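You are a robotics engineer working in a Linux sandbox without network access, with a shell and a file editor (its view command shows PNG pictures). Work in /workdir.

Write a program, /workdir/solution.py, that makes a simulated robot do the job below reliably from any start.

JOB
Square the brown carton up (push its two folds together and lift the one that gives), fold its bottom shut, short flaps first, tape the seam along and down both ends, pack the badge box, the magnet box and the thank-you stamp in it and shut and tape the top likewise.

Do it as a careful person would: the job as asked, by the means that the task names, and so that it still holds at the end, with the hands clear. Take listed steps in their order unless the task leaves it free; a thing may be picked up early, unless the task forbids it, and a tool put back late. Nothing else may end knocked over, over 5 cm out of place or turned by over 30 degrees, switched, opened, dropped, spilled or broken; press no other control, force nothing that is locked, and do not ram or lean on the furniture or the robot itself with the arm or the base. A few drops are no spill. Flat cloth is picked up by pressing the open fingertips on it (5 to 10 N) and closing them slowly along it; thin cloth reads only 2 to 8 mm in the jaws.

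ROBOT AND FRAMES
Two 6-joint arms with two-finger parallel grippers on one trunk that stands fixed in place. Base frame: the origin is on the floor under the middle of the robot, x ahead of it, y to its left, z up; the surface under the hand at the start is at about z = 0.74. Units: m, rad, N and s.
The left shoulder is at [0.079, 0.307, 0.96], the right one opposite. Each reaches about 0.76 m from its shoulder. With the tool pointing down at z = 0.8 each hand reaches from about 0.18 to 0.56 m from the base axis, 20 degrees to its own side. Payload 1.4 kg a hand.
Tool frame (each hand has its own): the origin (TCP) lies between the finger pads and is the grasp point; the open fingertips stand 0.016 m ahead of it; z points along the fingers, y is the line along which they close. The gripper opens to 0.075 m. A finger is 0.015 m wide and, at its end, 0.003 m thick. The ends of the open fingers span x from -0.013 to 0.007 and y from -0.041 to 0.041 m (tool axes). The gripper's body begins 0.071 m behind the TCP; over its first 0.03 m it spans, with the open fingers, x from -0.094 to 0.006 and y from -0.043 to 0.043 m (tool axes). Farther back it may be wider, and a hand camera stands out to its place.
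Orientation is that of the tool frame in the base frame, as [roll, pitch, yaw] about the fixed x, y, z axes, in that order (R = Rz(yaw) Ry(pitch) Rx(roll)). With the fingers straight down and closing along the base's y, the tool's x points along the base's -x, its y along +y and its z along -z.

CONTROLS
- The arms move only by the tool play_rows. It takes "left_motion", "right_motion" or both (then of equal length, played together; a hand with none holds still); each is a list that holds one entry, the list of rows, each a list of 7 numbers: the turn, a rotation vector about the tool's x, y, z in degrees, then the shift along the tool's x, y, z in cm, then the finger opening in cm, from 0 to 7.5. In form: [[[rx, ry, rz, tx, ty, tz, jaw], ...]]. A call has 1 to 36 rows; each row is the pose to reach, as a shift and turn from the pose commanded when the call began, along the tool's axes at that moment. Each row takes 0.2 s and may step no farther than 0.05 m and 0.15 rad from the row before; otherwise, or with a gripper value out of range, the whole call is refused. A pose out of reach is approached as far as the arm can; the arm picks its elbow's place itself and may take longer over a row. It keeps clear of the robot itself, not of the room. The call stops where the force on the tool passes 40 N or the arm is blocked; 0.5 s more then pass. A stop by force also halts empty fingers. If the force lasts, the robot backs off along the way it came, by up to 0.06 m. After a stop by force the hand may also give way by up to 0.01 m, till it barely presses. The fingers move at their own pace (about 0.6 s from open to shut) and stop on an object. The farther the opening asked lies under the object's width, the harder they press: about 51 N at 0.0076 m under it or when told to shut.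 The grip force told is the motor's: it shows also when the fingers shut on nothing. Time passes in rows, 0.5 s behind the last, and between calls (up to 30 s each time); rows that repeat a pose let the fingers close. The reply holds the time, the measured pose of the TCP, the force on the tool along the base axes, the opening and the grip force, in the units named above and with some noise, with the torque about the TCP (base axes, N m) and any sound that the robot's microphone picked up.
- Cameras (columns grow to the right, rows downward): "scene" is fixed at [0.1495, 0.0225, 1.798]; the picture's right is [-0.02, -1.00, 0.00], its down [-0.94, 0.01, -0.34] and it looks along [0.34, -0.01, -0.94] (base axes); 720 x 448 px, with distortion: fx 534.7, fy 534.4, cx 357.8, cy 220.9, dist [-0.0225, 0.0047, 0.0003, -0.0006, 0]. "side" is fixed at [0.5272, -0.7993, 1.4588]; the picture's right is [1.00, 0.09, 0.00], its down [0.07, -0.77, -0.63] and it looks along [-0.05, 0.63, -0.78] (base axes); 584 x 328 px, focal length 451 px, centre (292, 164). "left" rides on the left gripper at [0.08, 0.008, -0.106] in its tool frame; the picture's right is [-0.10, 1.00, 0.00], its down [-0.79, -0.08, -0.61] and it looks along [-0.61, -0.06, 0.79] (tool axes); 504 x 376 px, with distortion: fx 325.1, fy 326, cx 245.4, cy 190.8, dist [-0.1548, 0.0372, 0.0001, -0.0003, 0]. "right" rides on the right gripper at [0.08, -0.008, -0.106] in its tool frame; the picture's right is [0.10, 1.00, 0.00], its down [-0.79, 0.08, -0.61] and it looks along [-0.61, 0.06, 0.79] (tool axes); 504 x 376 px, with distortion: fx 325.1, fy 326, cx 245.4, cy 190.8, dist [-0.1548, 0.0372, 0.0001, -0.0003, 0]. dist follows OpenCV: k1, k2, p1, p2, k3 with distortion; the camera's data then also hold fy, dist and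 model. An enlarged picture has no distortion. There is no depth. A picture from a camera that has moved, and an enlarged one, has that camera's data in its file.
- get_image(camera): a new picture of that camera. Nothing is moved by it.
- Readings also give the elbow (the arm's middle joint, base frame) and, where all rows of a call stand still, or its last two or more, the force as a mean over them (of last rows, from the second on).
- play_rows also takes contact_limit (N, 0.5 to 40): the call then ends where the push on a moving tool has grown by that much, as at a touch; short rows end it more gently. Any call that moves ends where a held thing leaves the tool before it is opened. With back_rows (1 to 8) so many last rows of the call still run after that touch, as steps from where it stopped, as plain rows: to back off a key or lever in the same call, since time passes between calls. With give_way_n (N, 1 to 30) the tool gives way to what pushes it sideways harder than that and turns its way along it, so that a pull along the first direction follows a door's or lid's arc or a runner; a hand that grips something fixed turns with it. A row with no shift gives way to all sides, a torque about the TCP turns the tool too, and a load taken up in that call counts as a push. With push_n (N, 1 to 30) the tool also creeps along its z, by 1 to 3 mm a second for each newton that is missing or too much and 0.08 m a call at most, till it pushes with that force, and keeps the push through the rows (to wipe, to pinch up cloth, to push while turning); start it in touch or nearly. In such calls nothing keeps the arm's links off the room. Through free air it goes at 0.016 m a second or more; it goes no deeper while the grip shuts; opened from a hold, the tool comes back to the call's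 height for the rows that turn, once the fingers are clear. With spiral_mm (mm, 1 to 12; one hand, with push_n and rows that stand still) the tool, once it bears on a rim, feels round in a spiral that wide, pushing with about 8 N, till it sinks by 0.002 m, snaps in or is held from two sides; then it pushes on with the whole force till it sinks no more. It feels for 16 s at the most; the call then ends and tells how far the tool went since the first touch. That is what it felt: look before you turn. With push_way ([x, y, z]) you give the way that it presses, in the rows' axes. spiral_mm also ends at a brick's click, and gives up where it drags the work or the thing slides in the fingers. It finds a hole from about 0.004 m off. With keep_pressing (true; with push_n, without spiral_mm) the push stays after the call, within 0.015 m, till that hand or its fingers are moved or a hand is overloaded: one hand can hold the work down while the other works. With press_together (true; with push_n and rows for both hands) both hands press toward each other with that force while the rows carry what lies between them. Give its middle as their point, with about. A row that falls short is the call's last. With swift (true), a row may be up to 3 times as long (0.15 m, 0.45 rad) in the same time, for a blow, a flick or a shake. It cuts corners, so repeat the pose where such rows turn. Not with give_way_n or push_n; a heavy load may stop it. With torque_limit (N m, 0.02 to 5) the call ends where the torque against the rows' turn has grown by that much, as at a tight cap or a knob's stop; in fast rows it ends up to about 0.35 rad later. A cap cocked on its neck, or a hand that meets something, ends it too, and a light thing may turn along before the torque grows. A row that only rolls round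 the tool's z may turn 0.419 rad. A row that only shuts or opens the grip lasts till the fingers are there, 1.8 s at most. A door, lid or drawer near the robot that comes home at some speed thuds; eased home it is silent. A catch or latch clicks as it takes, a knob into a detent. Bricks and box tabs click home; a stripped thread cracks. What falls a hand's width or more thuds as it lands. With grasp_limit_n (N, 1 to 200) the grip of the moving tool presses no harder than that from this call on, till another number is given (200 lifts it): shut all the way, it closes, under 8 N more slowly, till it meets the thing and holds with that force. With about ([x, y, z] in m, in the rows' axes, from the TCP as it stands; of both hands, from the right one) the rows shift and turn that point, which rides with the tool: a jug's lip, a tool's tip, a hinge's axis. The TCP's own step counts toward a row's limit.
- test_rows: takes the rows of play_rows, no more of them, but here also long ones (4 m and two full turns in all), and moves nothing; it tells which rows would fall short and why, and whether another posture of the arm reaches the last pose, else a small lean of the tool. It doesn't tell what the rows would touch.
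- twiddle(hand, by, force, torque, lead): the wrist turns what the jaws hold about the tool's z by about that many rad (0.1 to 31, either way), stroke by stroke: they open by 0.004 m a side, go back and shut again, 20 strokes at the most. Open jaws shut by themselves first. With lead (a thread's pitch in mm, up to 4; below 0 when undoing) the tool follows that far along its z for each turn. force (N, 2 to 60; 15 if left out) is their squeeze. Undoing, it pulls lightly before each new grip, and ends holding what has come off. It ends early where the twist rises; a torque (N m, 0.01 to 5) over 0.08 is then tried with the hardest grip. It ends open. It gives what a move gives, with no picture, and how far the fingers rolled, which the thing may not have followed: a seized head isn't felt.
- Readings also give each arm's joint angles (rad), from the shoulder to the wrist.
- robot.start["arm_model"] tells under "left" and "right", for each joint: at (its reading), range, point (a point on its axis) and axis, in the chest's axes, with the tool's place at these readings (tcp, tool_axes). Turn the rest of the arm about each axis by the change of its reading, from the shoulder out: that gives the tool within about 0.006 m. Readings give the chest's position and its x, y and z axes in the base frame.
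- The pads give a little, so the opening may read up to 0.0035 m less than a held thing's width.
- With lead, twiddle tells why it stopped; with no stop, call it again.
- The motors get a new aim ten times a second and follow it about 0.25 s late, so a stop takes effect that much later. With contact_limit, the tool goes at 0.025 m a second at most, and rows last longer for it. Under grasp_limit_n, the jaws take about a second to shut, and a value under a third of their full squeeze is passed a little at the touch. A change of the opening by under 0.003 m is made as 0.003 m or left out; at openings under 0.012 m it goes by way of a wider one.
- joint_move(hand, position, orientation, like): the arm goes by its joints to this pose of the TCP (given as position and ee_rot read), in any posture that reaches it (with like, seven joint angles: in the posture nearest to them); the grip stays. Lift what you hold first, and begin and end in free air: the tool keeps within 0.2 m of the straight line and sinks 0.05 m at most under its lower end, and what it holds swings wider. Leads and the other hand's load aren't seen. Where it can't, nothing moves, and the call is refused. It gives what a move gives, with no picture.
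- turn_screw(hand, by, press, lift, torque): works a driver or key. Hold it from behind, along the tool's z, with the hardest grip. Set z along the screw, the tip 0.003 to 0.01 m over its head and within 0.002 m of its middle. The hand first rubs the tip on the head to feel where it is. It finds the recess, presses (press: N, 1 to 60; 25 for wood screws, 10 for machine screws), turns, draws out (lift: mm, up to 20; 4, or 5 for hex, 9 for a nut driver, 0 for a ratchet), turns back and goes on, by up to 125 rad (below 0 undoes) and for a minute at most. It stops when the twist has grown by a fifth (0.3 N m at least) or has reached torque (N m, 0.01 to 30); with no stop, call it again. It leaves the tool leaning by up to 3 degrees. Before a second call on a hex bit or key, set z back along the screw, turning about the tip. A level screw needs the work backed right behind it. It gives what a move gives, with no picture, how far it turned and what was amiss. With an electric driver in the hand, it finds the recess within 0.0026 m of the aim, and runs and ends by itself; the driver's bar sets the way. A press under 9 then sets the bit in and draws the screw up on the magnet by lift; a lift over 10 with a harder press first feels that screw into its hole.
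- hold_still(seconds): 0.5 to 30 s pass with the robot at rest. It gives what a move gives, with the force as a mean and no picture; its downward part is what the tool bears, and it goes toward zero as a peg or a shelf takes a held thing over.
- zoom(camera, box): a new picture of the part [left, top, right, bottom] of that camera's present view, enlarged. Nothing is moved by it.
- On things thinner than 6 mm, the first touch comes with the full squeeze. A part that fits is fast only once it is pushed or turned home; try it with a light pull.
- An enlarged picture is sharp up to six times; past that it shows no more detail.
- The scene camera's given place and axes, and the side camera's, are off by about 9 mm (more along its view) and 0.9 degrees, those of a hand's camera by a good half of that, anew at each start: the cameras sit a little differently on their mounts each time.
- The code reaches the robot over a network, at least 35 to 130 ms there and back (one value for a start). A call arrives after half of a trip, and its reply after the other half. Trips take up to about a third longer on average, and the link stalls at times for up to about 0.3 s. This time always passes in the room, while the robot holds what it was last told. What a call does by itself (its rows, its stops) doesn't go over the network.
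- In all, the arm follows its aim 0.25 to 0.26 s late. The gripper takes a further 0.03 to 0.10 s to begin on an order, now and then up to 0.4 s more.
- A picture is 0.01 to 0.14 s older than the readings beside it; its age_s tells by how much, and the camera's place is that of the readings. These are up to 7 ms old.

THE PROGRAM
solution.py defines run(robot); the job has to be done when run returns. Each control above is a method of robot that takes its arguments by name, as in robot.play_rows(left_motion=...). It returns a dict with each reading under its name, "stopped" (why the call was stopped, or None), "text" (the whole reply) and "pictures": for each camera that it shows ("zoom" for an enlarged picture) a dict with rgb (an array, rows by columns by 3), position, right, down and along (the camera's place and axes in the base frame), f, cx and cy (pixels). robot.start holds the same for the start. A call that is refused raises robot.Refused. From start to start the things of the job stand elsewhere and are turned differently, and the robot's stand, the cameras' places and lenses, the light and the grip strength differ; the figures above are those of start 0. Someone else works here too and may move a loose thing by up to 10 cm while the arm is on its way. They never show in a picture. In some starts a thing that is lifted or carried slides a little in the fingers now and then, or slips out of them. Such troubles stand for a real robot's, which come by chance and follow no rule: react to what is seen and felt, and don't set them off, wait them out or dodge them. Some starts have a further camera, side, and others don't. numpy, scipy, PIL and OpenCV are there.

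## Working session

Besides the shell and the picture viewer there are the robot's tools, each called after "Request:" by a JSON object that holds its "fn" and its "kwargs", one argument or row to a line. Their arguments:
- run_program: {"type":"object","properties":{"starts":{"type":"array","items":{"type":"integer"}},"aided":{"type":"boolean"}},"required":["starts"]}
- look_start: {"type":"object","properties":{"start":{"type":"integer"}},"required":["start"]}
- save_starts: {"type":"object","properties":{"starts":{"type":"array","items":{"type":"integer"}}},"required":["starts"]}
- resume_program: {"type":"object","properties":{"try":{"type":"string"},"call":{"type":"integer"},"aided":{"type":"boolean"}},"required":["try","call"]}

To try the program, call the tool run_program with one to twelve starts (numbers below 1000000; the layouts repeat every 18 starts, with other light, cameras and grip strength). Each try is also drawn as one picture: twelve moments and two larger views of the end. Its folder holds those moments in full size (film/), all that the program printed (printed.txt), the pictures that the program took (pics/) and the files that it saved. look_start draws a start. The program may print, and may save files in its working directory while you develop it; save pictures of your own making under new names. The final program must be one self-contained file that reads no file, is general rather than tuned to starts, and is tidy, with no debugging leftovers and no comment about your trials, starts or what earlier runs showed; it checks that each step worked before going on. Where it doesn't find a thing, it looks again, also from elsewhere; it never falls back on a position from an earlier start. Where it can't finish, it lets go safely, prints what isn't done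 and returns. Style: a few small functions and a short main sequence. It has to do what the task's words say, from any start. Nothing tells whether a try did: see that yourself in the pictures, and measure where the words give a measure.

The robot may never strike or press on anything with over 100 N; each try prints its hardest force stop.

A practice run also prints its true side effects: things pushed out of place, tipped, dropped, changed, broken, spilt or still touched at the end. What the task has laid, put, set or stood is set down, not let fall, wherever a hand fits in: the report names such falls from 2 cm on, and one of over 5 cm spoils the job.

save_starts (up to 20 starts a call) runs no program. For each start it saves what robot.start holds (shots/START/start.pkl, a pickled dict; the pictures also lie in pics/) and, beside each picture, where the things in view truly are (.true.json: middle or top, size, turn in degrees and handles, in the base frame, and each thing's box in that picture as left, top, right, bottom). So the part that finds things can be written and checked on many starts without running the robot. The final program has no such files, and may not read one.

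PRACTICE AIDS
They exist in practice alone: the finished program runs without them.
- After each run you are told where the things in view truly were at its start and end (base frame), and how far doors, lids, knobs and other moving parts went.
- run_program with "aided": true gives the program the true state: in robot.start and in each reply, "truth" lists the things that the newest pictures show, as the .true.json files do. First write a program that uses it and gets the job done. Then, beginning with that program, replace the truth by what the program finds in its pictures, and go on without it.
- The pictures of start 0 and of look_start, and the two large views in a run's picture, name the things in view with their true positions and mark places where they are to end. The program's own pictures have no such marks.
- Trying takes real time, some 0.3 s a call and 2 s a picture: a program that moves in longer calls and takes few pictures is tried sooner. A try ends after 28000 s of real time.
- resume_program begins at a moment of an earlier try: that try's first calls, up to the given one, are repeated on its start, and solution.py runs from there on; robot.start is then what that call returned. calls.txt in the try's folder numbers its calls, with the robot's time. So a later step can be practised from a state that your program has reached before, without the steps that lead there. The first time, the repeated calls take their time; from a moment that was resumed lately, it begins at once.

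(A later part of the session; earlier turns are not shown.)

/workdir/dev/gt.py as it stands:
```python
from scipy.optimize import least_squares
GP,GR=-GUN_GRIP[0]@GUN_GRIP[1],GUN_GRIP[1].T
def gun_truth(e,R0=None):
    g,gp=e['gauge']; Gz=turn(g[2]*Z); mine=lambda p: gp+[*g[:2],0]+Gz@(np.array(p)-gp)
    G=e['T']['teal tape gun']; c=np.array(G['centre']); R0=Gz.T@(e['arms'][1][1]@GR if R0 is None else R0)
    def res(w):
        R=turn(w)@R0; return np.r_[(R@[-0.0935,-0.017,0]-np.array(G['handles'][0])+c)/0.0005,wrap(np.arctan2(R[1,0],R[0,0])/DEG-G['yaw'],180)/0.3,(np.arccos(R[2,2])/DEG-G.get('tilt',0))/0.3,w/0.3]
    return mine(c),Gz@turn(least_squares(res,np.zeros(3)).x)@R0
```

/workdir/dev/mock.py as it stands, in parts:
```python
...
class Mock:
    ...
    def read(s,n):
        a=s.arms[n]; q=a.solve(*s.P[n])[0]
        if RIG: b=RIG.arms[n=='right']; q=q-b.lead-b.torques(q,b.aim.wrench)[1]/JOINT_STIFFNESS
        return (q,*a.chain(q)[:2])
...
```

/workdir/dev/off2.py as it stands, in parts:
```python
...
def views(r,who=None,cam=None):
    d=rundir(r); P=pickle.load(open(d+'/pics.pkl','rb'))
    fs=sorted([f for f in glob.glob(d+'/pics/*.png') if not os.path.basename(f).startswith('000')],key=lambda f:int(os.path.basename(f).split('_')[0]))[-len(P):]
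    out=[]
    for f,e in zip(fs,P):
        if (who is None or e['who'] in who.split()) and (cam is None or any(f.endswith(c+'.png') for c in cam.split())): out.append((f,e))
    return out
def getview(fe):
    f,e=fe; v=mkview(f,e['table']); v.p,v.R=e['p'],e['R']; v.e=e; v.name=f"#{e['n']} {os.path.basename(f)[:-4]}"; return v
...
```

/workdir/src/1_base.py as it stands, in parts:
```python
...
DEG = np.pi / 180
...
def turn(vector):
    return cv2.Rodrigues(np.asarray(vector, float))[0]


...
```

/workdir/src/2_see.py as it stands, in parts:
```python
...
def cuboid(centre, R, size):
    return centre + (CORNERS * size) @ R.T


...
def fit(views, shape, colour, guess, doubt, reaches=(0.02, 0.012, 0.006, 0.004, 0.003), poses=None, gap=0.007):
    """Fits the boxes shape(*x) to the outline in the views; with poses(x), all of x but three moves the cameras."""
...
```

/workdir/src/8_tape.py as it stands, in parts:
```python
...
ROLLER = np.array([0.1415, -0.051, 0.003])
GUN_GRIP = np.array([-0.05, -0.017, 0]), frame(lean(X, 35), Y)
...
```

View /workdir/v/m.png

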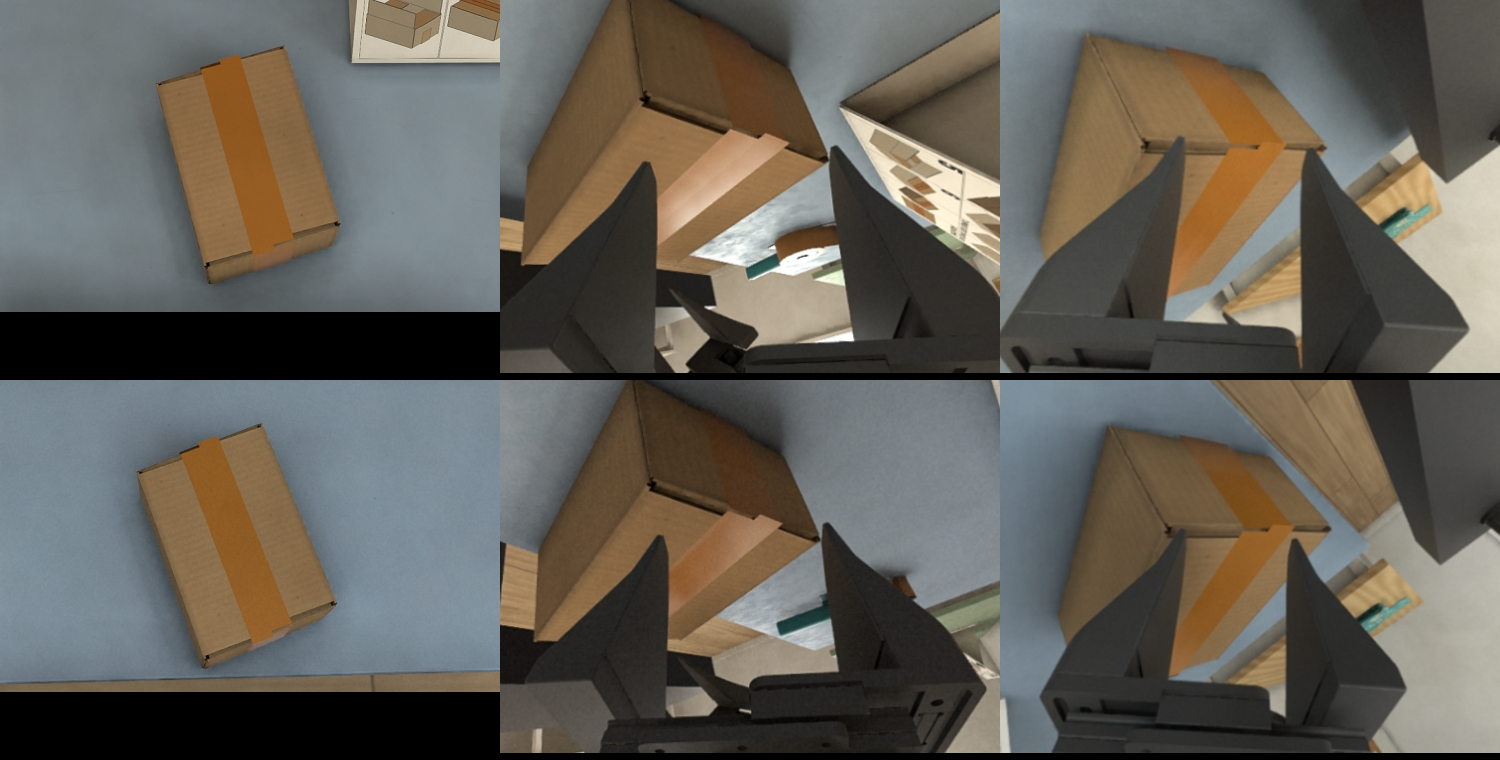

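```bash
cd /workdir && cat > /tmp/c.py <<'E'
exec(open('dev/off2.py').read()); exec(open('dev/gt.py').read())
S=[(r,getview(f),f[1]) for r in ('94:0','94:2','94:3','94:6','94:7','94:17') for f in views(r,'measure')]
def parts(hl=0.127,hx=-0.09,z=0.002,w=0.048):
    return np.array([cuboid([hx,-0.017,0],np.eye(3),(hl,0.021,0.028))]+[cuboid([0.034,0.008,z],turn(a*DEG*Z),(0.106,0.014,w)) for a in range(0,180,15)])
def ev(P,doubt,show=False):
    out=[]
    for r,v,e in S:
        p,R=e['arms'][1]
        def held(*x):
            t=turn(GR@x[3:])@GR; return GP+GR@(GUN_GRIP[0]+x[:3])-t@GUN_GRIP[0],t
        f=fit([v],lambda *x:p+(held(*x)[0]+P@held(*x)[1].T)@R.T,'brown or teal',np.zeros(6),doubt,(0.025,0.02,0.012,0.006,0.004,0.003),gap=0.005)
        c,Rt=gun_truth(e); true=c+Rt@ROLLER; G=R@GR
        x=f.x*[0,0,1,0,1,0]; hp,hR=held(*x); est=p+R@(hp+hR@ROLLER); nom=p+R@(GP+GR@ROLLER)
        out.append(np.r_[G.T@(true-nom)*1000,(G.T@(true-est))[2]*1000,f.x*([1000]*3+[1/DEG]*3),f.seen])
        if show: print(r,np.round(out[-1],1))
    o=np.array(out); return f"lat mean {o[:,3].mean():.1f} sd {o[:,3].std():.1f} max {abs(o[:,3]).max():.1f} (nominal {o[:,2].mean():.1f} {o[:,2].std():.1f}) xerr {(o[:,4]-o[:,0]).mean():.1f} {(o[:,4]-o[:,0]).std():.1f} seen {o[:,-1].min():.2f}"
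for name,P in(('old',parts()),('short',parts(0.124,-0.0885)),('short z0',parts(0.124,-0.0885,0.0))):
    for d in([0.015,0.001,0.005,0.02,0.08,0.005],[0.005,0.004,0.005,0.02,0.08,0.02],[0.008,0.004,0.005,0.02,0.08,0.005]):
        print(name,d,ev(P,d))
ev(parts(0.124,-0.0885),[0.005,0.004,0.005,0.02,0.08,0.02],True)
E
python3 /tmp/c.py
```

```text
old [0.015, 0.001, 0.005, 0.02, 0.08, 0.005] lat mean -3.3 sd 3.4 max 12.1 (nominal -2.0 6.2) xerr 8.6 3.8 seen 0.47
old [0.005, 0.004, 0.005, 0.02, 0.08, 0.02] lat mean 2.8 sd 1.3 max 4.6 (nominal -2.0 6.2) xerr -0.4 2.4 seen 0.56
old [0.008, 0.004, 0.005, 0.02, 0.08, 0.005] lat mean 2.5 sd 1.3 max 4.2 (nominal -2.0 6.2) xerr -0.9 3.6 seen 0.56
short [0.015, 0.001, 0.005, 0.02, 0.08, 0.005] lat mean -3.6 sd 3.3 max 12.2 (nominal -2.0 6.2) xerr 8.9 3.8 seen 0.47
short [0.005, 0.004, 0.005, 0.02, 0.08, 0.02] lat mean 4.4 sd 1.3 max 7.5 (nominal -2.0 6.2) xerr -1.5 2.5 seen 0.55
short [0.008, 0.004, 0.005, 0.02, 0.08, 0.005] lat mean 2.2 sd 2.3 max 7.0 (nominal -2.0 6.2) xerr -0.4 2.7 seen 0.52
short z0 [0.015, 0.001, 0.005, 0.02, 0.08, 0.005] lat mean -6.8 sd 3.5 max 16.0 (nominal -2.0 6.2) xerr 8.7 3.7 seen 0.46
short z0 [0.005, 0.004, 0.005, 0.02, 0.08, 0.02] lat mean 1.6 sd 1.3 max 4.6 (nominal -2.0 6.2) xerr -2.2 2.5 seen 0.55
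short z0 [0.008, 0.004, 0.005, 0.02, 0.08, 0.005] lat mean 0.7 sd 2.2 max 4.8 (nominal -2.0 6.2) xerr -3.2 4.0 seen 0.51
94:0 [7.2 4.5 0.8 4.6 2.1 5.4 1.3 0.5 1.5 1.4 0.6]
94:0 [10.4  6.5  0.4  4.7  3.9  6.1  0.2  0.5  1.3  1.3  0.6]
94:0 [ 5.1  5.9  0.6  3.9  1.6  4.6 -0.1  0.4  1.   1.5  0.6]
94:0 [8.4 5.6 2.9 4.8 2.7 5.9 1.9 0.5 1.1 1.3 0.6]
94:2 [6.5 4.  1.5 5.5 4.9 5.8 1.1 0.1 1.5 0.  0.6]
94:2 [4.  2.7 1.6 5.6 3.8 5.4 1.2 0.1 1.5 0.2 0.6]
94:2 [2.3 2.9 2.2 5.2 2.9 5.1 3.  0.2 1.8 0.2 0.6]
94:3 [  1.8   4.2 -10.1   2.6   0.4   1.5  -4.5  -0.    2.4   1.5   0.6]
94:3 [  1.6   4.2 -10.1   3.1   0.7   1.5  -4.3  -0.    2.7   1.3   0.6]
94:3 [-0.2  3.2 -9.5  2.7 -0.   1.2 -4.3  0.   2.3  1.4  0.6]
94:6 [ 2.5  5.3 -0.2  5.5  3.   5.  -0.3  0.5  1.6  1.   0.6]
94:6 [ 0.9  4.4 -0.1  4.4  2.5  4.5  1.4  0.4  1.8  0.6  0.6]
94:6 [  1.4   5.7 -19.2   2.    2.7   4.2  -0.7   0.3   6.1   0.9   0.6]
94:6 [ 2.   5.  -1.2  4.6  2.8  4.6 -0.2  0.4  1.7  1.1  0.6]
94:6 [ 5.9  5.2 -1.3  5.4  5.6  6.1 -1.7  0.3  1.5  1.   0.6]
94:7 [ 2.3  2.1  1.3  7.5  1.3  2.5 -0.6  0.4  1.7  0.8  0.6]
94:17 [ 8.6  7.3  5.6  3.2  4.8  9.   1.5  0.2 -0.2  0.9  0.6]
```

```bash
cd /workdir && wc -l src/* && cat src/1_base.py src/2_see.py
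```

```text
  364 src/1_base.py
  214 src/2_see.py
  130 src/3_look.py
  118 src/4_items.py
  109 src/5_square.py
  126 src/6_stand.py
   85 src/7_fold.py
  244 src/8_tape.py
   54 src/8_turn.py
   64 src/8_u_pack.py
   55 src/9_main.py
 1563 total
"""Squares up a flat carton, folds and tapes its bottom, turns it over, packs it, and folds and tapes its top."""
from collections import namedtuple
from contextlib import suppress
from functools import partial

import cv2
import numpy as np
from scipy.spatial.transform import Rotation

X, Y, Z = np.eye(3)
ZERO = np.zeros(3)
DEG = np.pi / 180
TABLE = 0.74


class Trouble(Exception):
    """A step did not go as planned."""


def check(condition, trouble):
    if not condition:
        raise Trouble(trouble)


# ---- geometry

def turn(vector):
    return cv2.Rodrigues(np.asarray(vector, float))[0]


def turn_of(R):
    return cv2.Rodrigues(R)[0].ravel()


def norm(vector):
    return float(np.linalg.norm(vector))


def unit(vector):
    return np.asarray(vector, float) / norm(vector)


def cross(a, b):
    return np.array([a[1] * b[2] - a[2] * b[1], a[2] * b[0] - a[0] * b[2], a[0] * b[1] - a[1] * b[0]])


def heading(yaw):
    return np.array([np.cos(yaw), np.sin(yaw), 0])


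def wrap(angle, period=2 * np.pi):
    return (angle + period / 2) % period - period / 2


def frame(z, y):
    """The tool orientation that points along z and closes as nearly as it can along y."""
    z = unit(z)
    y = unit(y - z * (y @ z))
    return np.column_stack([cross(y, z), y, z])


def lean(towards, degrees):
    """Straight down, tipped towards a level direction."""
    return unit(towards) * np.sin(degrees * DEG) - Z * np.cos(degrees * DEG)


def between(a, b, share):
    return a[0] + (b[0] - a[0]) * share, a[1] @ turn(turn_of(a[1].T @ b[1]) * share)


# ---- the arms

Aim = namedtuple('Aim', 'p R jaw wrench', defaults=(None, np.zeros(6)))
OPEN = 0.075
TIP = np.array([0, 0, 0.016])
HAND_OUTLINE = np.array([[0.1, 0, -0.106], [-0.094, 0.043, -0.071], [-0.094, -0.043, -0.071], [0.006, 0.043, -0.071],
                         [0.006, -0.043, -0.071], [-0.044, 0.04, -0.166], [-0.044, -0.04, -0.166]])
JOINT_LOW = np.array([-2.583, -1.536, 0.035, -1.536, 0.035, -2.059])
JOINT_HIGH = np.array([3.019, 2.059, 3.054, 1.536, 3.107, 2.059])
JOINT_STIFFNESS = np.array([80, 80, 80, 10, 10, 10])
JOINT_FRICTION = np.radians([0.3, 1.3, 1.0, 1.2, 0.95, 0.85])
JOINT_FLEX = np.radians([0.03, 0.05, 0.1, 0.35, 0.6, 1.3])
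# How far an arm may differ from its readings: joint zeros, joint flex, shoulder place and turn, camera place and turn.
ARM_DOUBT = np.r_[np.radians([0.7, 1, 1, 3, 1.2, 2]), 0.5 * JOINT_FLEX, [0.008] * 3, [0.007] * 3, [0.004] * 3,
                  [0.006] * 3]
WRIST = np.array([0.044, 0, 0.1663])
FLANGE = turn(-90 * DEG * X)
UPPER_ARM, FOREARM, ELBOW_BEND = 0.264, np.hypot(0.06, 0.245), np.arctan2(0.06, 0.245)


def touch(point, R, force=ZERO, jaw=None, tip=TIP):
    """The aim that brings the tool's point tip to point and pushes with force there."""
    lever = R @ tip
    return Aim(point - lever, R, jaw, np.r_[force, cross(lever, force)])


class Arm:
    """One arm: its kinematics, how it truly deviates from them, and what it was last told."""

    def __init__(self, name, side):
        self.name, self.side = name, side
        self.mirror = np.diag([1.0, -side, 1.0])
        self.shoulder = np.array([0.06, 0.3 * side, 0.96])
        self.home = Aim(np.array([0.28, 0.38 * side, 1.06]), frame(lean(X, 25), Y))
        self.error = np.zeros(len(ARM_DOUBT))
        self.weight, self.weight_at, self.taken_from = 0.0, ZERO, None
        self.lead = np.zeros(6)
        self.read = self.sent = self.aim = self.gap = None

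    def chain(self, q):
        """The ideal tool pose at these joint angles, with the joints' places and axes."""
        R = turn(q[0] * Z)
        places, axes = [ZERO, 0.02 * R[:, 0]], [Z] + [R[:, 1]] * 3
        for angle, link in zip(q[1:4], ([0, 0, UPPER_ARM], [-0.06, 0, 0.245], [0, 0, 0.074])):
            R = R @ turn(angle * Y)
            places.append(places[-1] + R @ link)
        axes.append(R[:, 0])
        R = R @ turn(q[4] * X)
        axes.append(R[:, 1])
        R = self.mirror @ R @ turn(q[5] * Y) @ FLANGE @ self.mirror
        places = np.array(places + places[-1:]) @ self.mirror + self.shoulder
        return places[-1] + R @ WRIST, R, places, -self.side * np.array(axes) @ self.mirror

    def solve(self, p, R):
        """The ideal joint angles for a tool pose, and how far the arm is from being stretched out."""
        w = self.mirror @ (p - R @ WRIST - self.shoulder)
        q1 = np.arctan2(w[1], w[0])
        M = turn(-q1 * Z) @ self.mirror @ R @ self.mirror
        q5, pitch = np.arccos(np.clip(M[1, 2], -1, 1)), (np.arctan2(M[0, 2], M[2, 2]) + 1) % (2 * np.pi) - 1
        M = (turn(pitch * Y) @ turn(q5 * X)).T @ M @ FLANGE.T
        out, up = np.hypot(w[0], w[1]) - 0.02 - 0.074 * np.sin(pitch), w[2] - 0.074 * np.cos(pitch)
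        bend = np.arccos(np.clip((out ** 2 + up ** 2 - UPPER_ARM ** 2 - FOREARM ** 2) / (2 * UPPER_ARM * FOREARM), -1, 1))
        q2 = np.arctan2(out, up) - np.arctan2(FOREARM * np.sin(bend), UPPER_ARM + FOREARM * np.cos(bend))
        q3 = bend + ELBOW_BEND
        q = np.array([q1, q2, q3, pitch - q2 - q3, q5, np.arctan2(M[0, 2], M[0, 0])])
        return q, UPPER_ARM + FOREARM - np.hypot(out, up)

    def torques(self, q, wrench):
        """Joint torques from the arm's own weight, and those that carry its load and push with wrench."""
        p, R, places, axes = self.chain(q)
        centres = np.array([ZERO, (places[1] + places[2]) / 2, (places[2] + places[3]) / 2, (places[3] + places[4]) / 2,
                            places[4] + 0.02 * R[:, 2], p + R @ [-0.03, 0, -0.09]])
        weights = 9.81 * np.array([[0], [1.2], [1.0], [0.45], [0.4], [0.7]])
        levers = np.cumsum((weights * centres)[::-1], 0)[::-1] - np.cumsum(weights[::-1], 0)[::-1] * places
        force = wrench[:3] + self.weight * Z
        moment = wrench[3:] + cross(R @ self.weight_at, self.weight * Z)
        return (axes * np.cross(levers, -Z)).sum(1), (axes * (np.cross(p - places, force) + moment)).sum(1)

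    def slack(self, q, wrench, error):
        """How far the links stand from the motors' angles."""
        own, work = self.torques(q, wrench)
        return error[:6] + (JOINT_FLEX + error[6:12]) * (own - work)

    def actual(self, q, wrench, error):
        """The true tool pose at these motor angles."""
        p, R = self.chain(q + self.slack(q, wrench, error))[:2]
        tilt = turn(error[15:18])
        return self.shoulder + error[12:15] + tilt @ (p - self.shoulder), tilt @ R

    def motors(self, aim):
        """The motor angles that truly reach an aim, and the room left to the arm's limits."""
        tilt = turn(-self.error[15:18])
        q, reach = self.solve(self.shoulder + tilt @ (aim.p - self.shoulder - self.error[12:15]), tilt @ aim.R)
        q = q - self.slack(q, aim.wrench, self.error)
        return q, min((q - JOINT_LOW).min(), (JOINT_HIGH - q).min(), 20 * reach)

    def ease(self, aims, above=0.0):
        """How comfortably these aims can be reached, clear of the table and the robot's platform."""
        rooms = []
        for aim in aims:
            q, room = self.motors(aim)
            p, R = self.command(q, aim.wrench)
            asked, meant = p + HAND_OUTLINE @ R.T, aim.p + HAND_OUTLINE @ aim.R.T
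            rooms += [room, 8 * np.maximum(asked[:, 0] - 0.175, asked[:, 2] - 0.87).min(),
                      8 * (meant[:, 2].min() - TABLE - above)]
        return min(rooms)

    def easiest(self, plans, enough=0.15, least=-np.inf, above=0.0):
        """The first of these lists of aims that is easy enough, or else the easiest; None if all are too hard."""
        best = None
        for plan in plans:
            ease = self.ease(plan, above)
            if ease > least:
                best, least = plan, ease
            if ease >= enough:
                break
        return best

    def pose(self):
        return self.actual(self.read, self.aim.wrench, self.error)

    def point(self, tip=TIP):
        p, R = self.pose()
        return p + R @ tip

    def command(self, q, wrench):
        """The pose to ask for, so that the soft, sticky joints come to q and push with wrench."""
        q = q + self.lead + self.torques(q, wrench)[1] / JOINT_STIFFNESS
        return self.chain(np.clip(q, JOINT_LOW + 0.005, JOINT_HIGH - 0.005))[:2]

    def rows_to(self, aim, step, swing):
        joints = np.abs(self.motors(aim)[0] - self.motors(self.aim)[0]).max()
        angle = norm(turn_of(self.aim.R.T @ aim.R))
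        return int(np.ceil(max(norm(aim.p - self.aim.p) / step, angle / swing, joints / 0.2)))

    def track(self, aim, count, by_joints):
        """The rows that lead to an aim, each a little ahead of the joints' friction."""
        start, aim = self.aim, aim._replace(jaw=self.aim.jaw if aim.jaw is None else aim.jaw)
        first = previous = self.motors(start)[0]
        last, rows = self.motors(aim)[0], []
        for share in np.arange(1, count + 1) / count:
            wrench = start.wrench + (aim.wrench - start.wrench) * share
            q, room = self.motors(Aim(*between(start, aim, share), None, wrench))
            if by_joints or room < -0.05 or np.abs(q - previous).max() > 0.6:
                q = first + (last - first) * share
            self.lead = np.clip(self.lead + 6 * (q - previous), np.minimum(self.lead, -JOINT_FRICTION),
                                np.maximum(self.lead, JOINT_FRICTION))
            rows.append((*self.command(q, wrench), aim.jaw))
            previous = q
        self.aim = aim
        return rows

    def nudge(self):
        """Rows that take out what the joints' friction has left of the way to the aim."""
        q = self.motors(self.aim)[0]
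        miss = q - self.read
        pull = self.lead + miss
        lead = np.where((pull * miss > 0) & (np.abs(pull) > 0.7 * JOINT_FRICTION), pull,
                        0.9 * JOINT_FRICTION * np.sign(miss))
        self.lead = np.where(np.abs(miss) > 0.12 * JOINT_FRICTION, lead, self.lead)
        return [(*self.command(q, self.aim.wrench), self.aim.jaw)] * 2

    def forget_aim(self):
        """Takes the place where the arm stands as its aim."""
        self.sent, self.lead = self.chain(self.read)[:2], np.zeros(6)
        self.aim = Aim(*self.actual(self.read, np.zeros(6), self.error), self.aim.jaw if self.aim else self.gap)


class Rig:
    """The robot's two arms and its cameras, and what is known of the things on the table."""

    def __init__(self, robot):
        self.robot = robot
        self.left, self.right = self.arms = Arm('left', 1), Arm('right', -1)
        self.scene_error = np.zeros(6)
        self.table_colour, self.heard, self.places = {}, [], {}
        self.upright, self.short_flaps, self.packed = False, 0, []
        self.scene = View(robot.start['pictures']['scene'])
        self.take_in(robot.start)
        for arm in self.arms:
            arm.forget_aim()

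    def take_in(self, reply):
        for arm in self.arms:
            R = Rotation.from_euler('xyz', reply[arm.name + '_ee_rot']).as_matrix()
            joints = np.array(reply[arm.name + '_joint angles'])[[0, 1, 3, 4, 5, 6]]
            solved = arm.solve(np.array(reply[arm.name + '_position']), R)[0]
            arm.read = solved if np.abs(solved - joints).max() < 0.006 else joints
            arm.gap = reply[arm.name + '_finger_gap']
        self.heard.append(str(reply.get('heard', '')))

    def send(self, plan, **options):
        """Plays rows of (position, orientation, jaw) for each arm in plan."""
        rows, last = {arm: [] for arm in plan}, {arm: arm.sent for arm in plan}
        for goals in zip(*plan.values()):
            count = 1 + int(max(max(norm(goal[0] - last[arm][0]) / 0.048, norm(turn_of(last[arm][1].T @ goal[1])) / 0.145)
                                for arm, goal in zip(plan, goals)))
            for arm, goal in zip(plan, goals):
                rows[arm] += [(*between(last[arm], goal, (i + 1) / count), goal[2]) for i in range(count)]
                last[arm] = goal
        total = len(next(iter(rows.values())))
        for part in np.array_split(np.arange(total), -(-total // 36)):
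            motions = {}
            for arm in plan:
                p0, R0 = arm.sent
                motions[arm.name + '_motion'] = [[
                    np.r_[turn_of(R0.T @ R) / DEG, 100 * R0.T @ (p - p0), np.clip(100 * jaw, 0, 7.5)].tolist()
                    for p, R, jaw in rows[arm][part[0]:part[-1] + 1]]]
                arm.sent = rows[arm][part[-1]][:2]
            reply = self.robot.play_rows(**motions, **options)
            self.take_in(reply)
            stop = reply['stopped'] or next((key for key in reply if 'out of reach' in key), None)
            if stop:
                for arm in plan:
                    arm.forget_aim()
                    with suppress(self.robot.Refused):
                        self.swing(arm, arm.aim)
                raise Trouble(stop)

    def move(self, legs, step=0.03, swing=0.1, rows=1, hold=1, by_joints=False):
        """Moves through legs, each a dict that gives some arms their next aim."""
        plan = {arm: [] for leg in legs for arm in leg}
        for leg in legs:
            count = max(rows, *(arm.rows_to(aim, step, swing) for arm, aim in leg.items()))
            for arm in plan:
                plan[arm] += arm.track(leg.get(arm, arm.aim), count, by_joints)
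        self.send({arm: rows + rows[-1:] * hold for arm, rows in plan.items()})

    def go(self, arm, *aims, **pace):
        self.move([{arm: aim} for aim in aims], **pace)

    def travel(self, *legs, hold=0):
        self.move(legs, step=0.045, swing=0.14, hold=hold, by_joints=True)

    def swing(self, arm, aim):
        """Lets the robot find its own way through free air; this also renews what the arm was last told."""
        q, arm.lead = arm.motors(aim)[0], np.zeros(6)
        p, R = arm.command(q, aim.wrench)
        reply = self.robot.joint_move(hand=arm.name, position=p.tolist(), like=np.insert(q, 2, 0).tolist(),
                                      orientation=Rotation.from_matrix(R).as_euler('xyz').tolist())
        arm.sent, arm.aim = (p, R), aim._replace(jaw=arm.aim.jaw)
        self.take_in(reply)

    def withdraw(self):
        """Stops pushing, and lifts both hands clear of whatever they were at."""
        poses = {arm: arm.pose() for arm in self.arms}
        for back, height in ((0, 0), (0.02, 0), (0.02, 0.98)):
            with suppress(Trouble):
                self.move([{arm: Aim(p - back * R[:, 2] + max(back, height - p[2]) * Z, R)
                            for arm, (p, R) in poses.items()}], rows=3)

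    def shift(self, shifts, **pace):
        """Moves arms by so much from their aims, pushing no more."""
        self.move([{arm: Aim(arm.aim.p + by, arm.aim.R) for arm, by in shifts.items()}], **{'hold': 0, **pace})

    def grip(self, arms, jaw, rows=3, **options):
        for arm in arms:
            arm.aim = arm.aim._replace(jaw=jaw)
        self.send({arm: [(*arm.sent, jaw)] * rows for arm in arms}, **options)

    def settle(self, arms, tolerance=0.002):
        for _ in range(2):
            plan = {arm: arm.nudge() for arm in arms if norm(arm.pose()[0] - arm.aim.p) > tolerance}
            if plan:
                self.send(plan)

    def span(self):
        return norm(self.left.point() - self.right.point())

    def rest(self):
        """Brings the hands up and aside, out of the scene camera's way."""
        leg = {arm: arm.home for arm in self.arms if norm(arm.aim.p - arm.home.p) > 0.01}
        if leg:
            self.travel(leg)

    def look(self, arm):
        """A picture from a hand's camera."""
        view = View(self.robot.get_image(camera=arm.name)['pictures'][arm.name], self.table_colour.get(arm.name))
        self.table_colour[arm.name] = view.table
        view.ride_on(arm)
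        return view

    def overview(self, point=None, size=0.5):
        """A picture from the scene camera, enlarged around point if one is given."""
        if point is None:
            picture = self.robot.get_image(camera='scene')['pictures']['scene']
        else:
            middle, half = self.scene.project(point), self.scene.K[0, 0] * size / 2 / norm(point - self.scene.p)
            box = np.clip([middle - half, middle + half], 0, self.scene.warm.shape[::-1]).ravel()
            picture = self.robot.zoom(camera='scene', box=[int(edge) for edge in box])['pictures']['zoom']
        view = View(picture, self.scene.table)
        view.p, view.R = view.placed(self.scene_error)
        return view


# ---- seeing

CORNERS = np.array([[i, j, k] for i in (-1, 1) for j in (-1, 1) for k in (-1, 1)]) / 2
EDGES = np.array([(a, a | b) for a in range(8) for b in (1, 2, 4) if not a & b])
SCENE_DOUBT = np.r_[[0.01] * 3, [0.012] * 3]


def ramp(value, low, high):
    return np.clip((value - low) / (high - low), 0, 1).astype(np.float32)


class View:
    """A picture without distortion, its camera's pose, and its colours relative to the table's."""

    def __init__(self, picture, table=None):
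        self.K = np.array([[picture['f'], 0, picture['cx']], [0, picture.get('fy', picture['f']), picture['cy']],
                           [0, 0, 1]])
        rgb = np.ascontiguousarray(picture['rgb'])
        if picture.get('dist') is not None:
            rgb = cv2.undistort(rgb, self.K, np.array(picture['dist'], float))
        u, _, v = np.linalg.svd(np.column_stack([picture['right'], picture['down'], picture['along']]))
        self.p, self.R = self.given = np.array(picture['position'], float), u @ v
        self.arm = None
        image = cv2.GaussianBlur(rgb.astype(np.float32), (0, 0), 0.8) + 4
        self.light = image.mean(2)
        warm = np.log(image[..., 0] / image[..., 2])
        green = np.log(image[..., 1] / np.sqrt(image[..., 0] * image[..., 2]))
        if table is None:
            plain = (self.light > 50) & (np.abs(green) < 0.1) & (warm > -0.6)
            plain &= warm < np.percentile(warm[plain], 3) + 0.09
            table = np.median(warm[plain]), np.median(green[plain])
        self.table, self.warm, self.green = table, warm - table[0], green - table[1]

    def mask(self, colour):
        """How well each pixel fits a colour, from 0 to 1."""
        warm, green = self.warm, self.green
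        if colour == 'table':
            return ramp(warm, 0.15, 0.09) * ramp(warm, -0.25, -0.15) * ramp(np.abs(green), 0.11, 0.08)
        if colour == 'brown':
            return ramp(warm, 0.42, 0.56) * ramp(np.abs(green), 0.25, 0.18)
        if colour == 'pink':
            return ramp(green, -0.1, -0.18)
        if colour == 'teal':
            return ramp(green, 0.09, 0.16) * ramp(warm, 0.15, 0)
        return np.maximum(self.mask('brown'), self.mask('teal'))

    def ride_on(self, arm):
        p, R = arm.chain(arm.read)[:2]
        self.arm, self.q, self.wrench = arm, arm.read, arm.aim.wrench
        self.mount = R.T @ (self.given[0] - p), R.T @ self.given[1]
        self.p, self.R = self.placed(arm.error)

    def placed(self, error):
        """The camera's true pose if the scene camera, or the arm it rides on, has this error."""
        if self.arm is None:
            return self.given[0] + error[:3], turn(error[3:]) @ self.given[1]
        p, R = self.arm.actual(self.q, self.wrench, error)
        return p + R @ (self.mount[0] + error[18:21]), R @ turn(error[21:]) @ self.mount[1]

    def project(self, points, pose=None):
        p, R = pose or (self.p, self.R)
        ahead = (points - p) @ R
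        return ahead[..., :2] / np.maximum(ahead[..., 2:], 0.01) * self.K[[0, 1], [0, 1]] + self.K[:2, 2]


def sample(image, pixels):
    pixels = pixels.astype(np.float32)
    return cv2.remap(image, pixels[..., 0], pixels[..., 1], cv2.INTER_LINEAR, borderValue=0)


def cuboid(centre, R, size):
    return centre + (CORNERS * size) @ R.T


def paint(shape, corners):
    """A mask of the boxes whose corners lie at these pixels."""
    mask = np.zeros(shape, np.uint8)
    for box in corners:
        cv2.fillConvexPoly(mask, cv2.convexHull(np.clip(box * 16, -2e6, 2e6).astype(np.int32)), 1, shift=4)
    return mask


def search(view, shape, colour, near, span, yaws, cell=0.003):
    """Slides the outline of shape(x, y, yaw) over a top view; returns the best score (2 at most) and its x, y, yaw."""
    boxes = shape(near[0], near[1], 0)
    level = (boxes[..., 2].max() + TABLE) / 2
    half = int((np.linalg.norm(boxes[..., :2] - near[:2], axis=2).max() + boxes[..., 2].max() - TABLE) / cell) + 6
    steps = np.arange(-half - int(span / cell), half + int(span / cell) + 1) * cell
    grid = np.dstack([*np.meshgrid(near[0] + steps, near[1] + steps), np.full((len(steps),) * 2, level)])
    pixels = view.project(grid)
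    table = sample(view.mask('table'), pixels)
    thing = cv2.morphologyEx(sample(view.mask(colour), pixels), cv2.MORPH_CLOSE, np.ones((13, 13))) * (1 - table)
    best = -np.inf, None
    for yaw in yaws:
        rays = shape(near[0], near[1], yaw) - view.p
        flat = view.p[:2] + rays[..., :2] * (level - view.p[2]) / rays[..., 2:]
        inside = paint((2 * half + 1,) * 2, (flat - near[:2]) / cell + half)
        ring = cv2.dilate(inside, np.ones((9, 9), np.uint8)) - inside
        template = (inside / inside.sum() - ring / ring.sum()).astype(np.float32)
        _, score, _, at = cv2.minMaxLoc(cv2.matchTemplate(thing - table, template, cv2.TM_CCORR))
        if score > best[0]:
            best = score, np.r_[near[:2] + steps[np.array(at) + half], yaw]
    return best


def outline(view, boxes, pose, gap):
    """Points on the boxes' outline in the picture: which they are, their pixels and their outward normals."""
    corners = view.project(boxes, pose)
    height, width = view.warm.shape
    covered = paint((2 * height, 2 * width), 2 * corners + 0.5)
    counts = np.ceil(np.linalg.norm(boxes[:, EDGES[:, 0]] - boxes[:, EDGES[:, 1]], axis=2) / gap - 0.6).astype(int).ravel()
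    edge = np.repeat(np.arange(counts.size), counts)
    share = (np.arange(edge.size) - np.repeat(np.cumsum(counts) - counts, counts) + 0.5) / counts[edge]
    box, (start, end) = edge // 12, EDGES[edge % 12].T
    pixels = view.project(on_edges(boxes, box, start, end, share), pose)
    normals = (corners[box, end] - corners[box, start])[:, ::-1] * [1, -1]
    normals /= np.linalg.norm(normals, axis=1)[:, None] + 1e-9
    normals *= np.sign(((pixels - corners[box].mean(1)) * normals).sum(1))[:, None]
    keep = np.einsum('nkc,nc->nk', corners[box] - pixels[:, None], normals).max(1) < 0.05
    keep &= (pixels > 3).all(1) & (pixels < [width - 4, height - 4]).all(1)
    for distance in (1, 4):
        beyond = np.round(2 * (pixels + distance * normals) + 0.5).astype(int)
        keep &= covered[np.clip(beyond[:, 1], 0, 2 * height - 1), np.clip(beyond[:, 0], 0, 2 * width - 1)] == 0
    return [part[keep] for part in (box, start, end, share)], pixels[keep], normals[keep]


def on_edges(boxes, box, start, end, share):
    return boxes[box, start] + share[:, None] * (boxes[box, end] - boxes[box, start])


def find_edges(thing, table, pixels, normals, reach):
    """Where the thing gives way to bare table, along each normal; and whether it does."""
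    steps = np.arange(-int(reach) - 5, int(reach) + 6.0)
    inner, outer = (sample(mask, pixels[:, None] + steps[:, None] * normals[:, None]) for mask in (thing, table))
    inner, outer = (np.lib.stride_tricks.sliding_window_view(line, 11, 1) for line in (inner, outer))
    score = np.minimum(inner[..., :4].mean(2), outer[..., 7:].mean(2))
    best, each = np.argmax(score - 0.15 * np.abs(steps[5:-5]) / reach, 1), np.arange(len(pixels))
    offsets = steps[5:-5][best] + (inner - outer)[each, best].sum(1) / 2
    return pixels + offsets[:, None] * normals, score[each, best] > 0.5


Fit = namedtuple('Fit', 'x doubt seen matched')


def fit(views, shape, colour, guess, doubt, reaches=(0.02, 0.012, 0.006, 0.004, 0.003), poses=None, gap=0.007):
    """Fits the boxes shape(*x) to the outline in the views; with poses(x), all of x but three moves the cameras."""
    guess, doubt, count = np.array(guess, float), np.array(doubt, float), 3 if poses else len(guess)
    poses = poses or (lambda x: [(view.p, view.R) for view in views])
    masks, x = [(view.mask(colour), view.mask('table')) for view in views], guess
    for reach in reaches:
        boxes, edges, total = shape(*x[:count]), [], 0
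        for view, mask, pose in zip(views, masks, poses(x)):
            scale = norm(boxes.mean((0, 1)) - pose[0]) / view.K[0, 0]
            which, pixels, normals = outline(view, boxes, pose, gap)
            found, good = find_edges(*mask, pixels, normals, max(3, reach / scale)) if len(pixels) else (pixels, [])
            edges.append(([part[good] for part in which], found[good], scale * normals[good]))
            total += len(pixels)

        def misses(x):
            boxes = shape(*x[:count])
            return np.concatenate([((view.project(on_edges(boxes, *which), pose) - found) * normals).sum(1)
                                   for view, pose, (which, found, normals) in zip(views, poses(x), edges)])

        miss, change = misses(x), np.zeros(len(x))
        slopes = np.column_stack([(misses(x + 1e-3 * step) - miss) / 1e-3 for step in np.diag(doubt)])
        for spread in np.geomspace(reach, reach / 4, 5):
            weights = 1 / (1 + ((miss + slopes @ change) / spread) ** 2) ** 2 / max(reach / 3, 0.002) ** 2
            certainty = slopes.T @ (weights[:, None] * slopes) + np.eye(len(x))
            change = np.linalg.solve(certainty, -slopes.T @ (weights * miss) - (x - guess) / doubt)
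        x = x + change * doubt
    good = int((np.abs(miss + slopes @ change) < 0.002).sum())
    return Fit(x, doubt * np.sqrt(np.diag(np.linalg.inv(certainty))), good / max(total, 1), good / max(len(miss), 1))


# ---- the shapes of the things

LENGTH, WIDTH, FLAP, CARD = 0.22, 0.15, 0.075, 0.0035
LONG_WALL, SHORT_WALL = 0.101, 0.094
STRAIGHT = (0, 0, 0, 0)
FLAT = 2 * DEG
Item = namedtuple('Item', 'name colour size')
MAGNET = Item('magnet box', 'teal', (0.085, 0.045, 0.035))
BADGE = Item('badge box', 'pink', (0.075, 0.05, 0.03))
STAMP = Item('thank-you stamp', 'brown', (0.06, 0.04, 0.025))
ITEMS = MAGNET, BADGE, STAMP


def carton(centre, R, corner=90 * DEG, lower=STRAIGHT, upper=STRAIGHT):
    """Walls and flaps as boxes. R's columns run along, across and up it; flaps go by walls +x, -x, +y, -y."""
    across, boxes = heading(corner), []
    walls = ((LENGTH / 2 * X, across, cross(across, Z), WIDTH, SHORT_WALL),
             (-LENGTH / 2 * X, across, cross(Z, across), WIDTH, SHORT_WALL),
             (WIDTH / 2 * across, X, Y, LENGTH, LONG_WALL), (-WIDTH / 2 * across, X, -Y, LENGTH, LONG_WALL))
    for (middle, along, out, width, height), *folds in zip(walls, lower, upper):
        middle = middle + CARD / 2 * out
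        boxes.append(cuboid(middle, np.column_stack([along, out, Z]), (width, CARD, height)))
        for end, fold in zip((-Z, Z), folds):
            flap = end * np.cos(fold) - out * np.sin(fold)
            boxes.append(cuboid(middle + end * height / 2 + 0.038 * flap,
                                np.column_stack([along, cross(flap, along), flap]), (width - 0.007, CARD, FLAP)))
    return centre + np.array(boxes) @ R.T


def lying_carton(x, y, yaw, corner=FLAT):
    """The carton on its long wall; yaw points from its bottom to its top."""
    up = heading(yaw)
    centre = np.array([x, y, TABLE + CARD + WIDTH / 2 * np.sin(corner)])
    return carton(centre, np.column_stack([cross(up, Z), Z, up]), corner)


def item_shape(item):
    return lambda x, y, yaw: cuboid([x, y, TABLE + item.size[2] / 2], turn(yaw * Z), item.size)[None]
```

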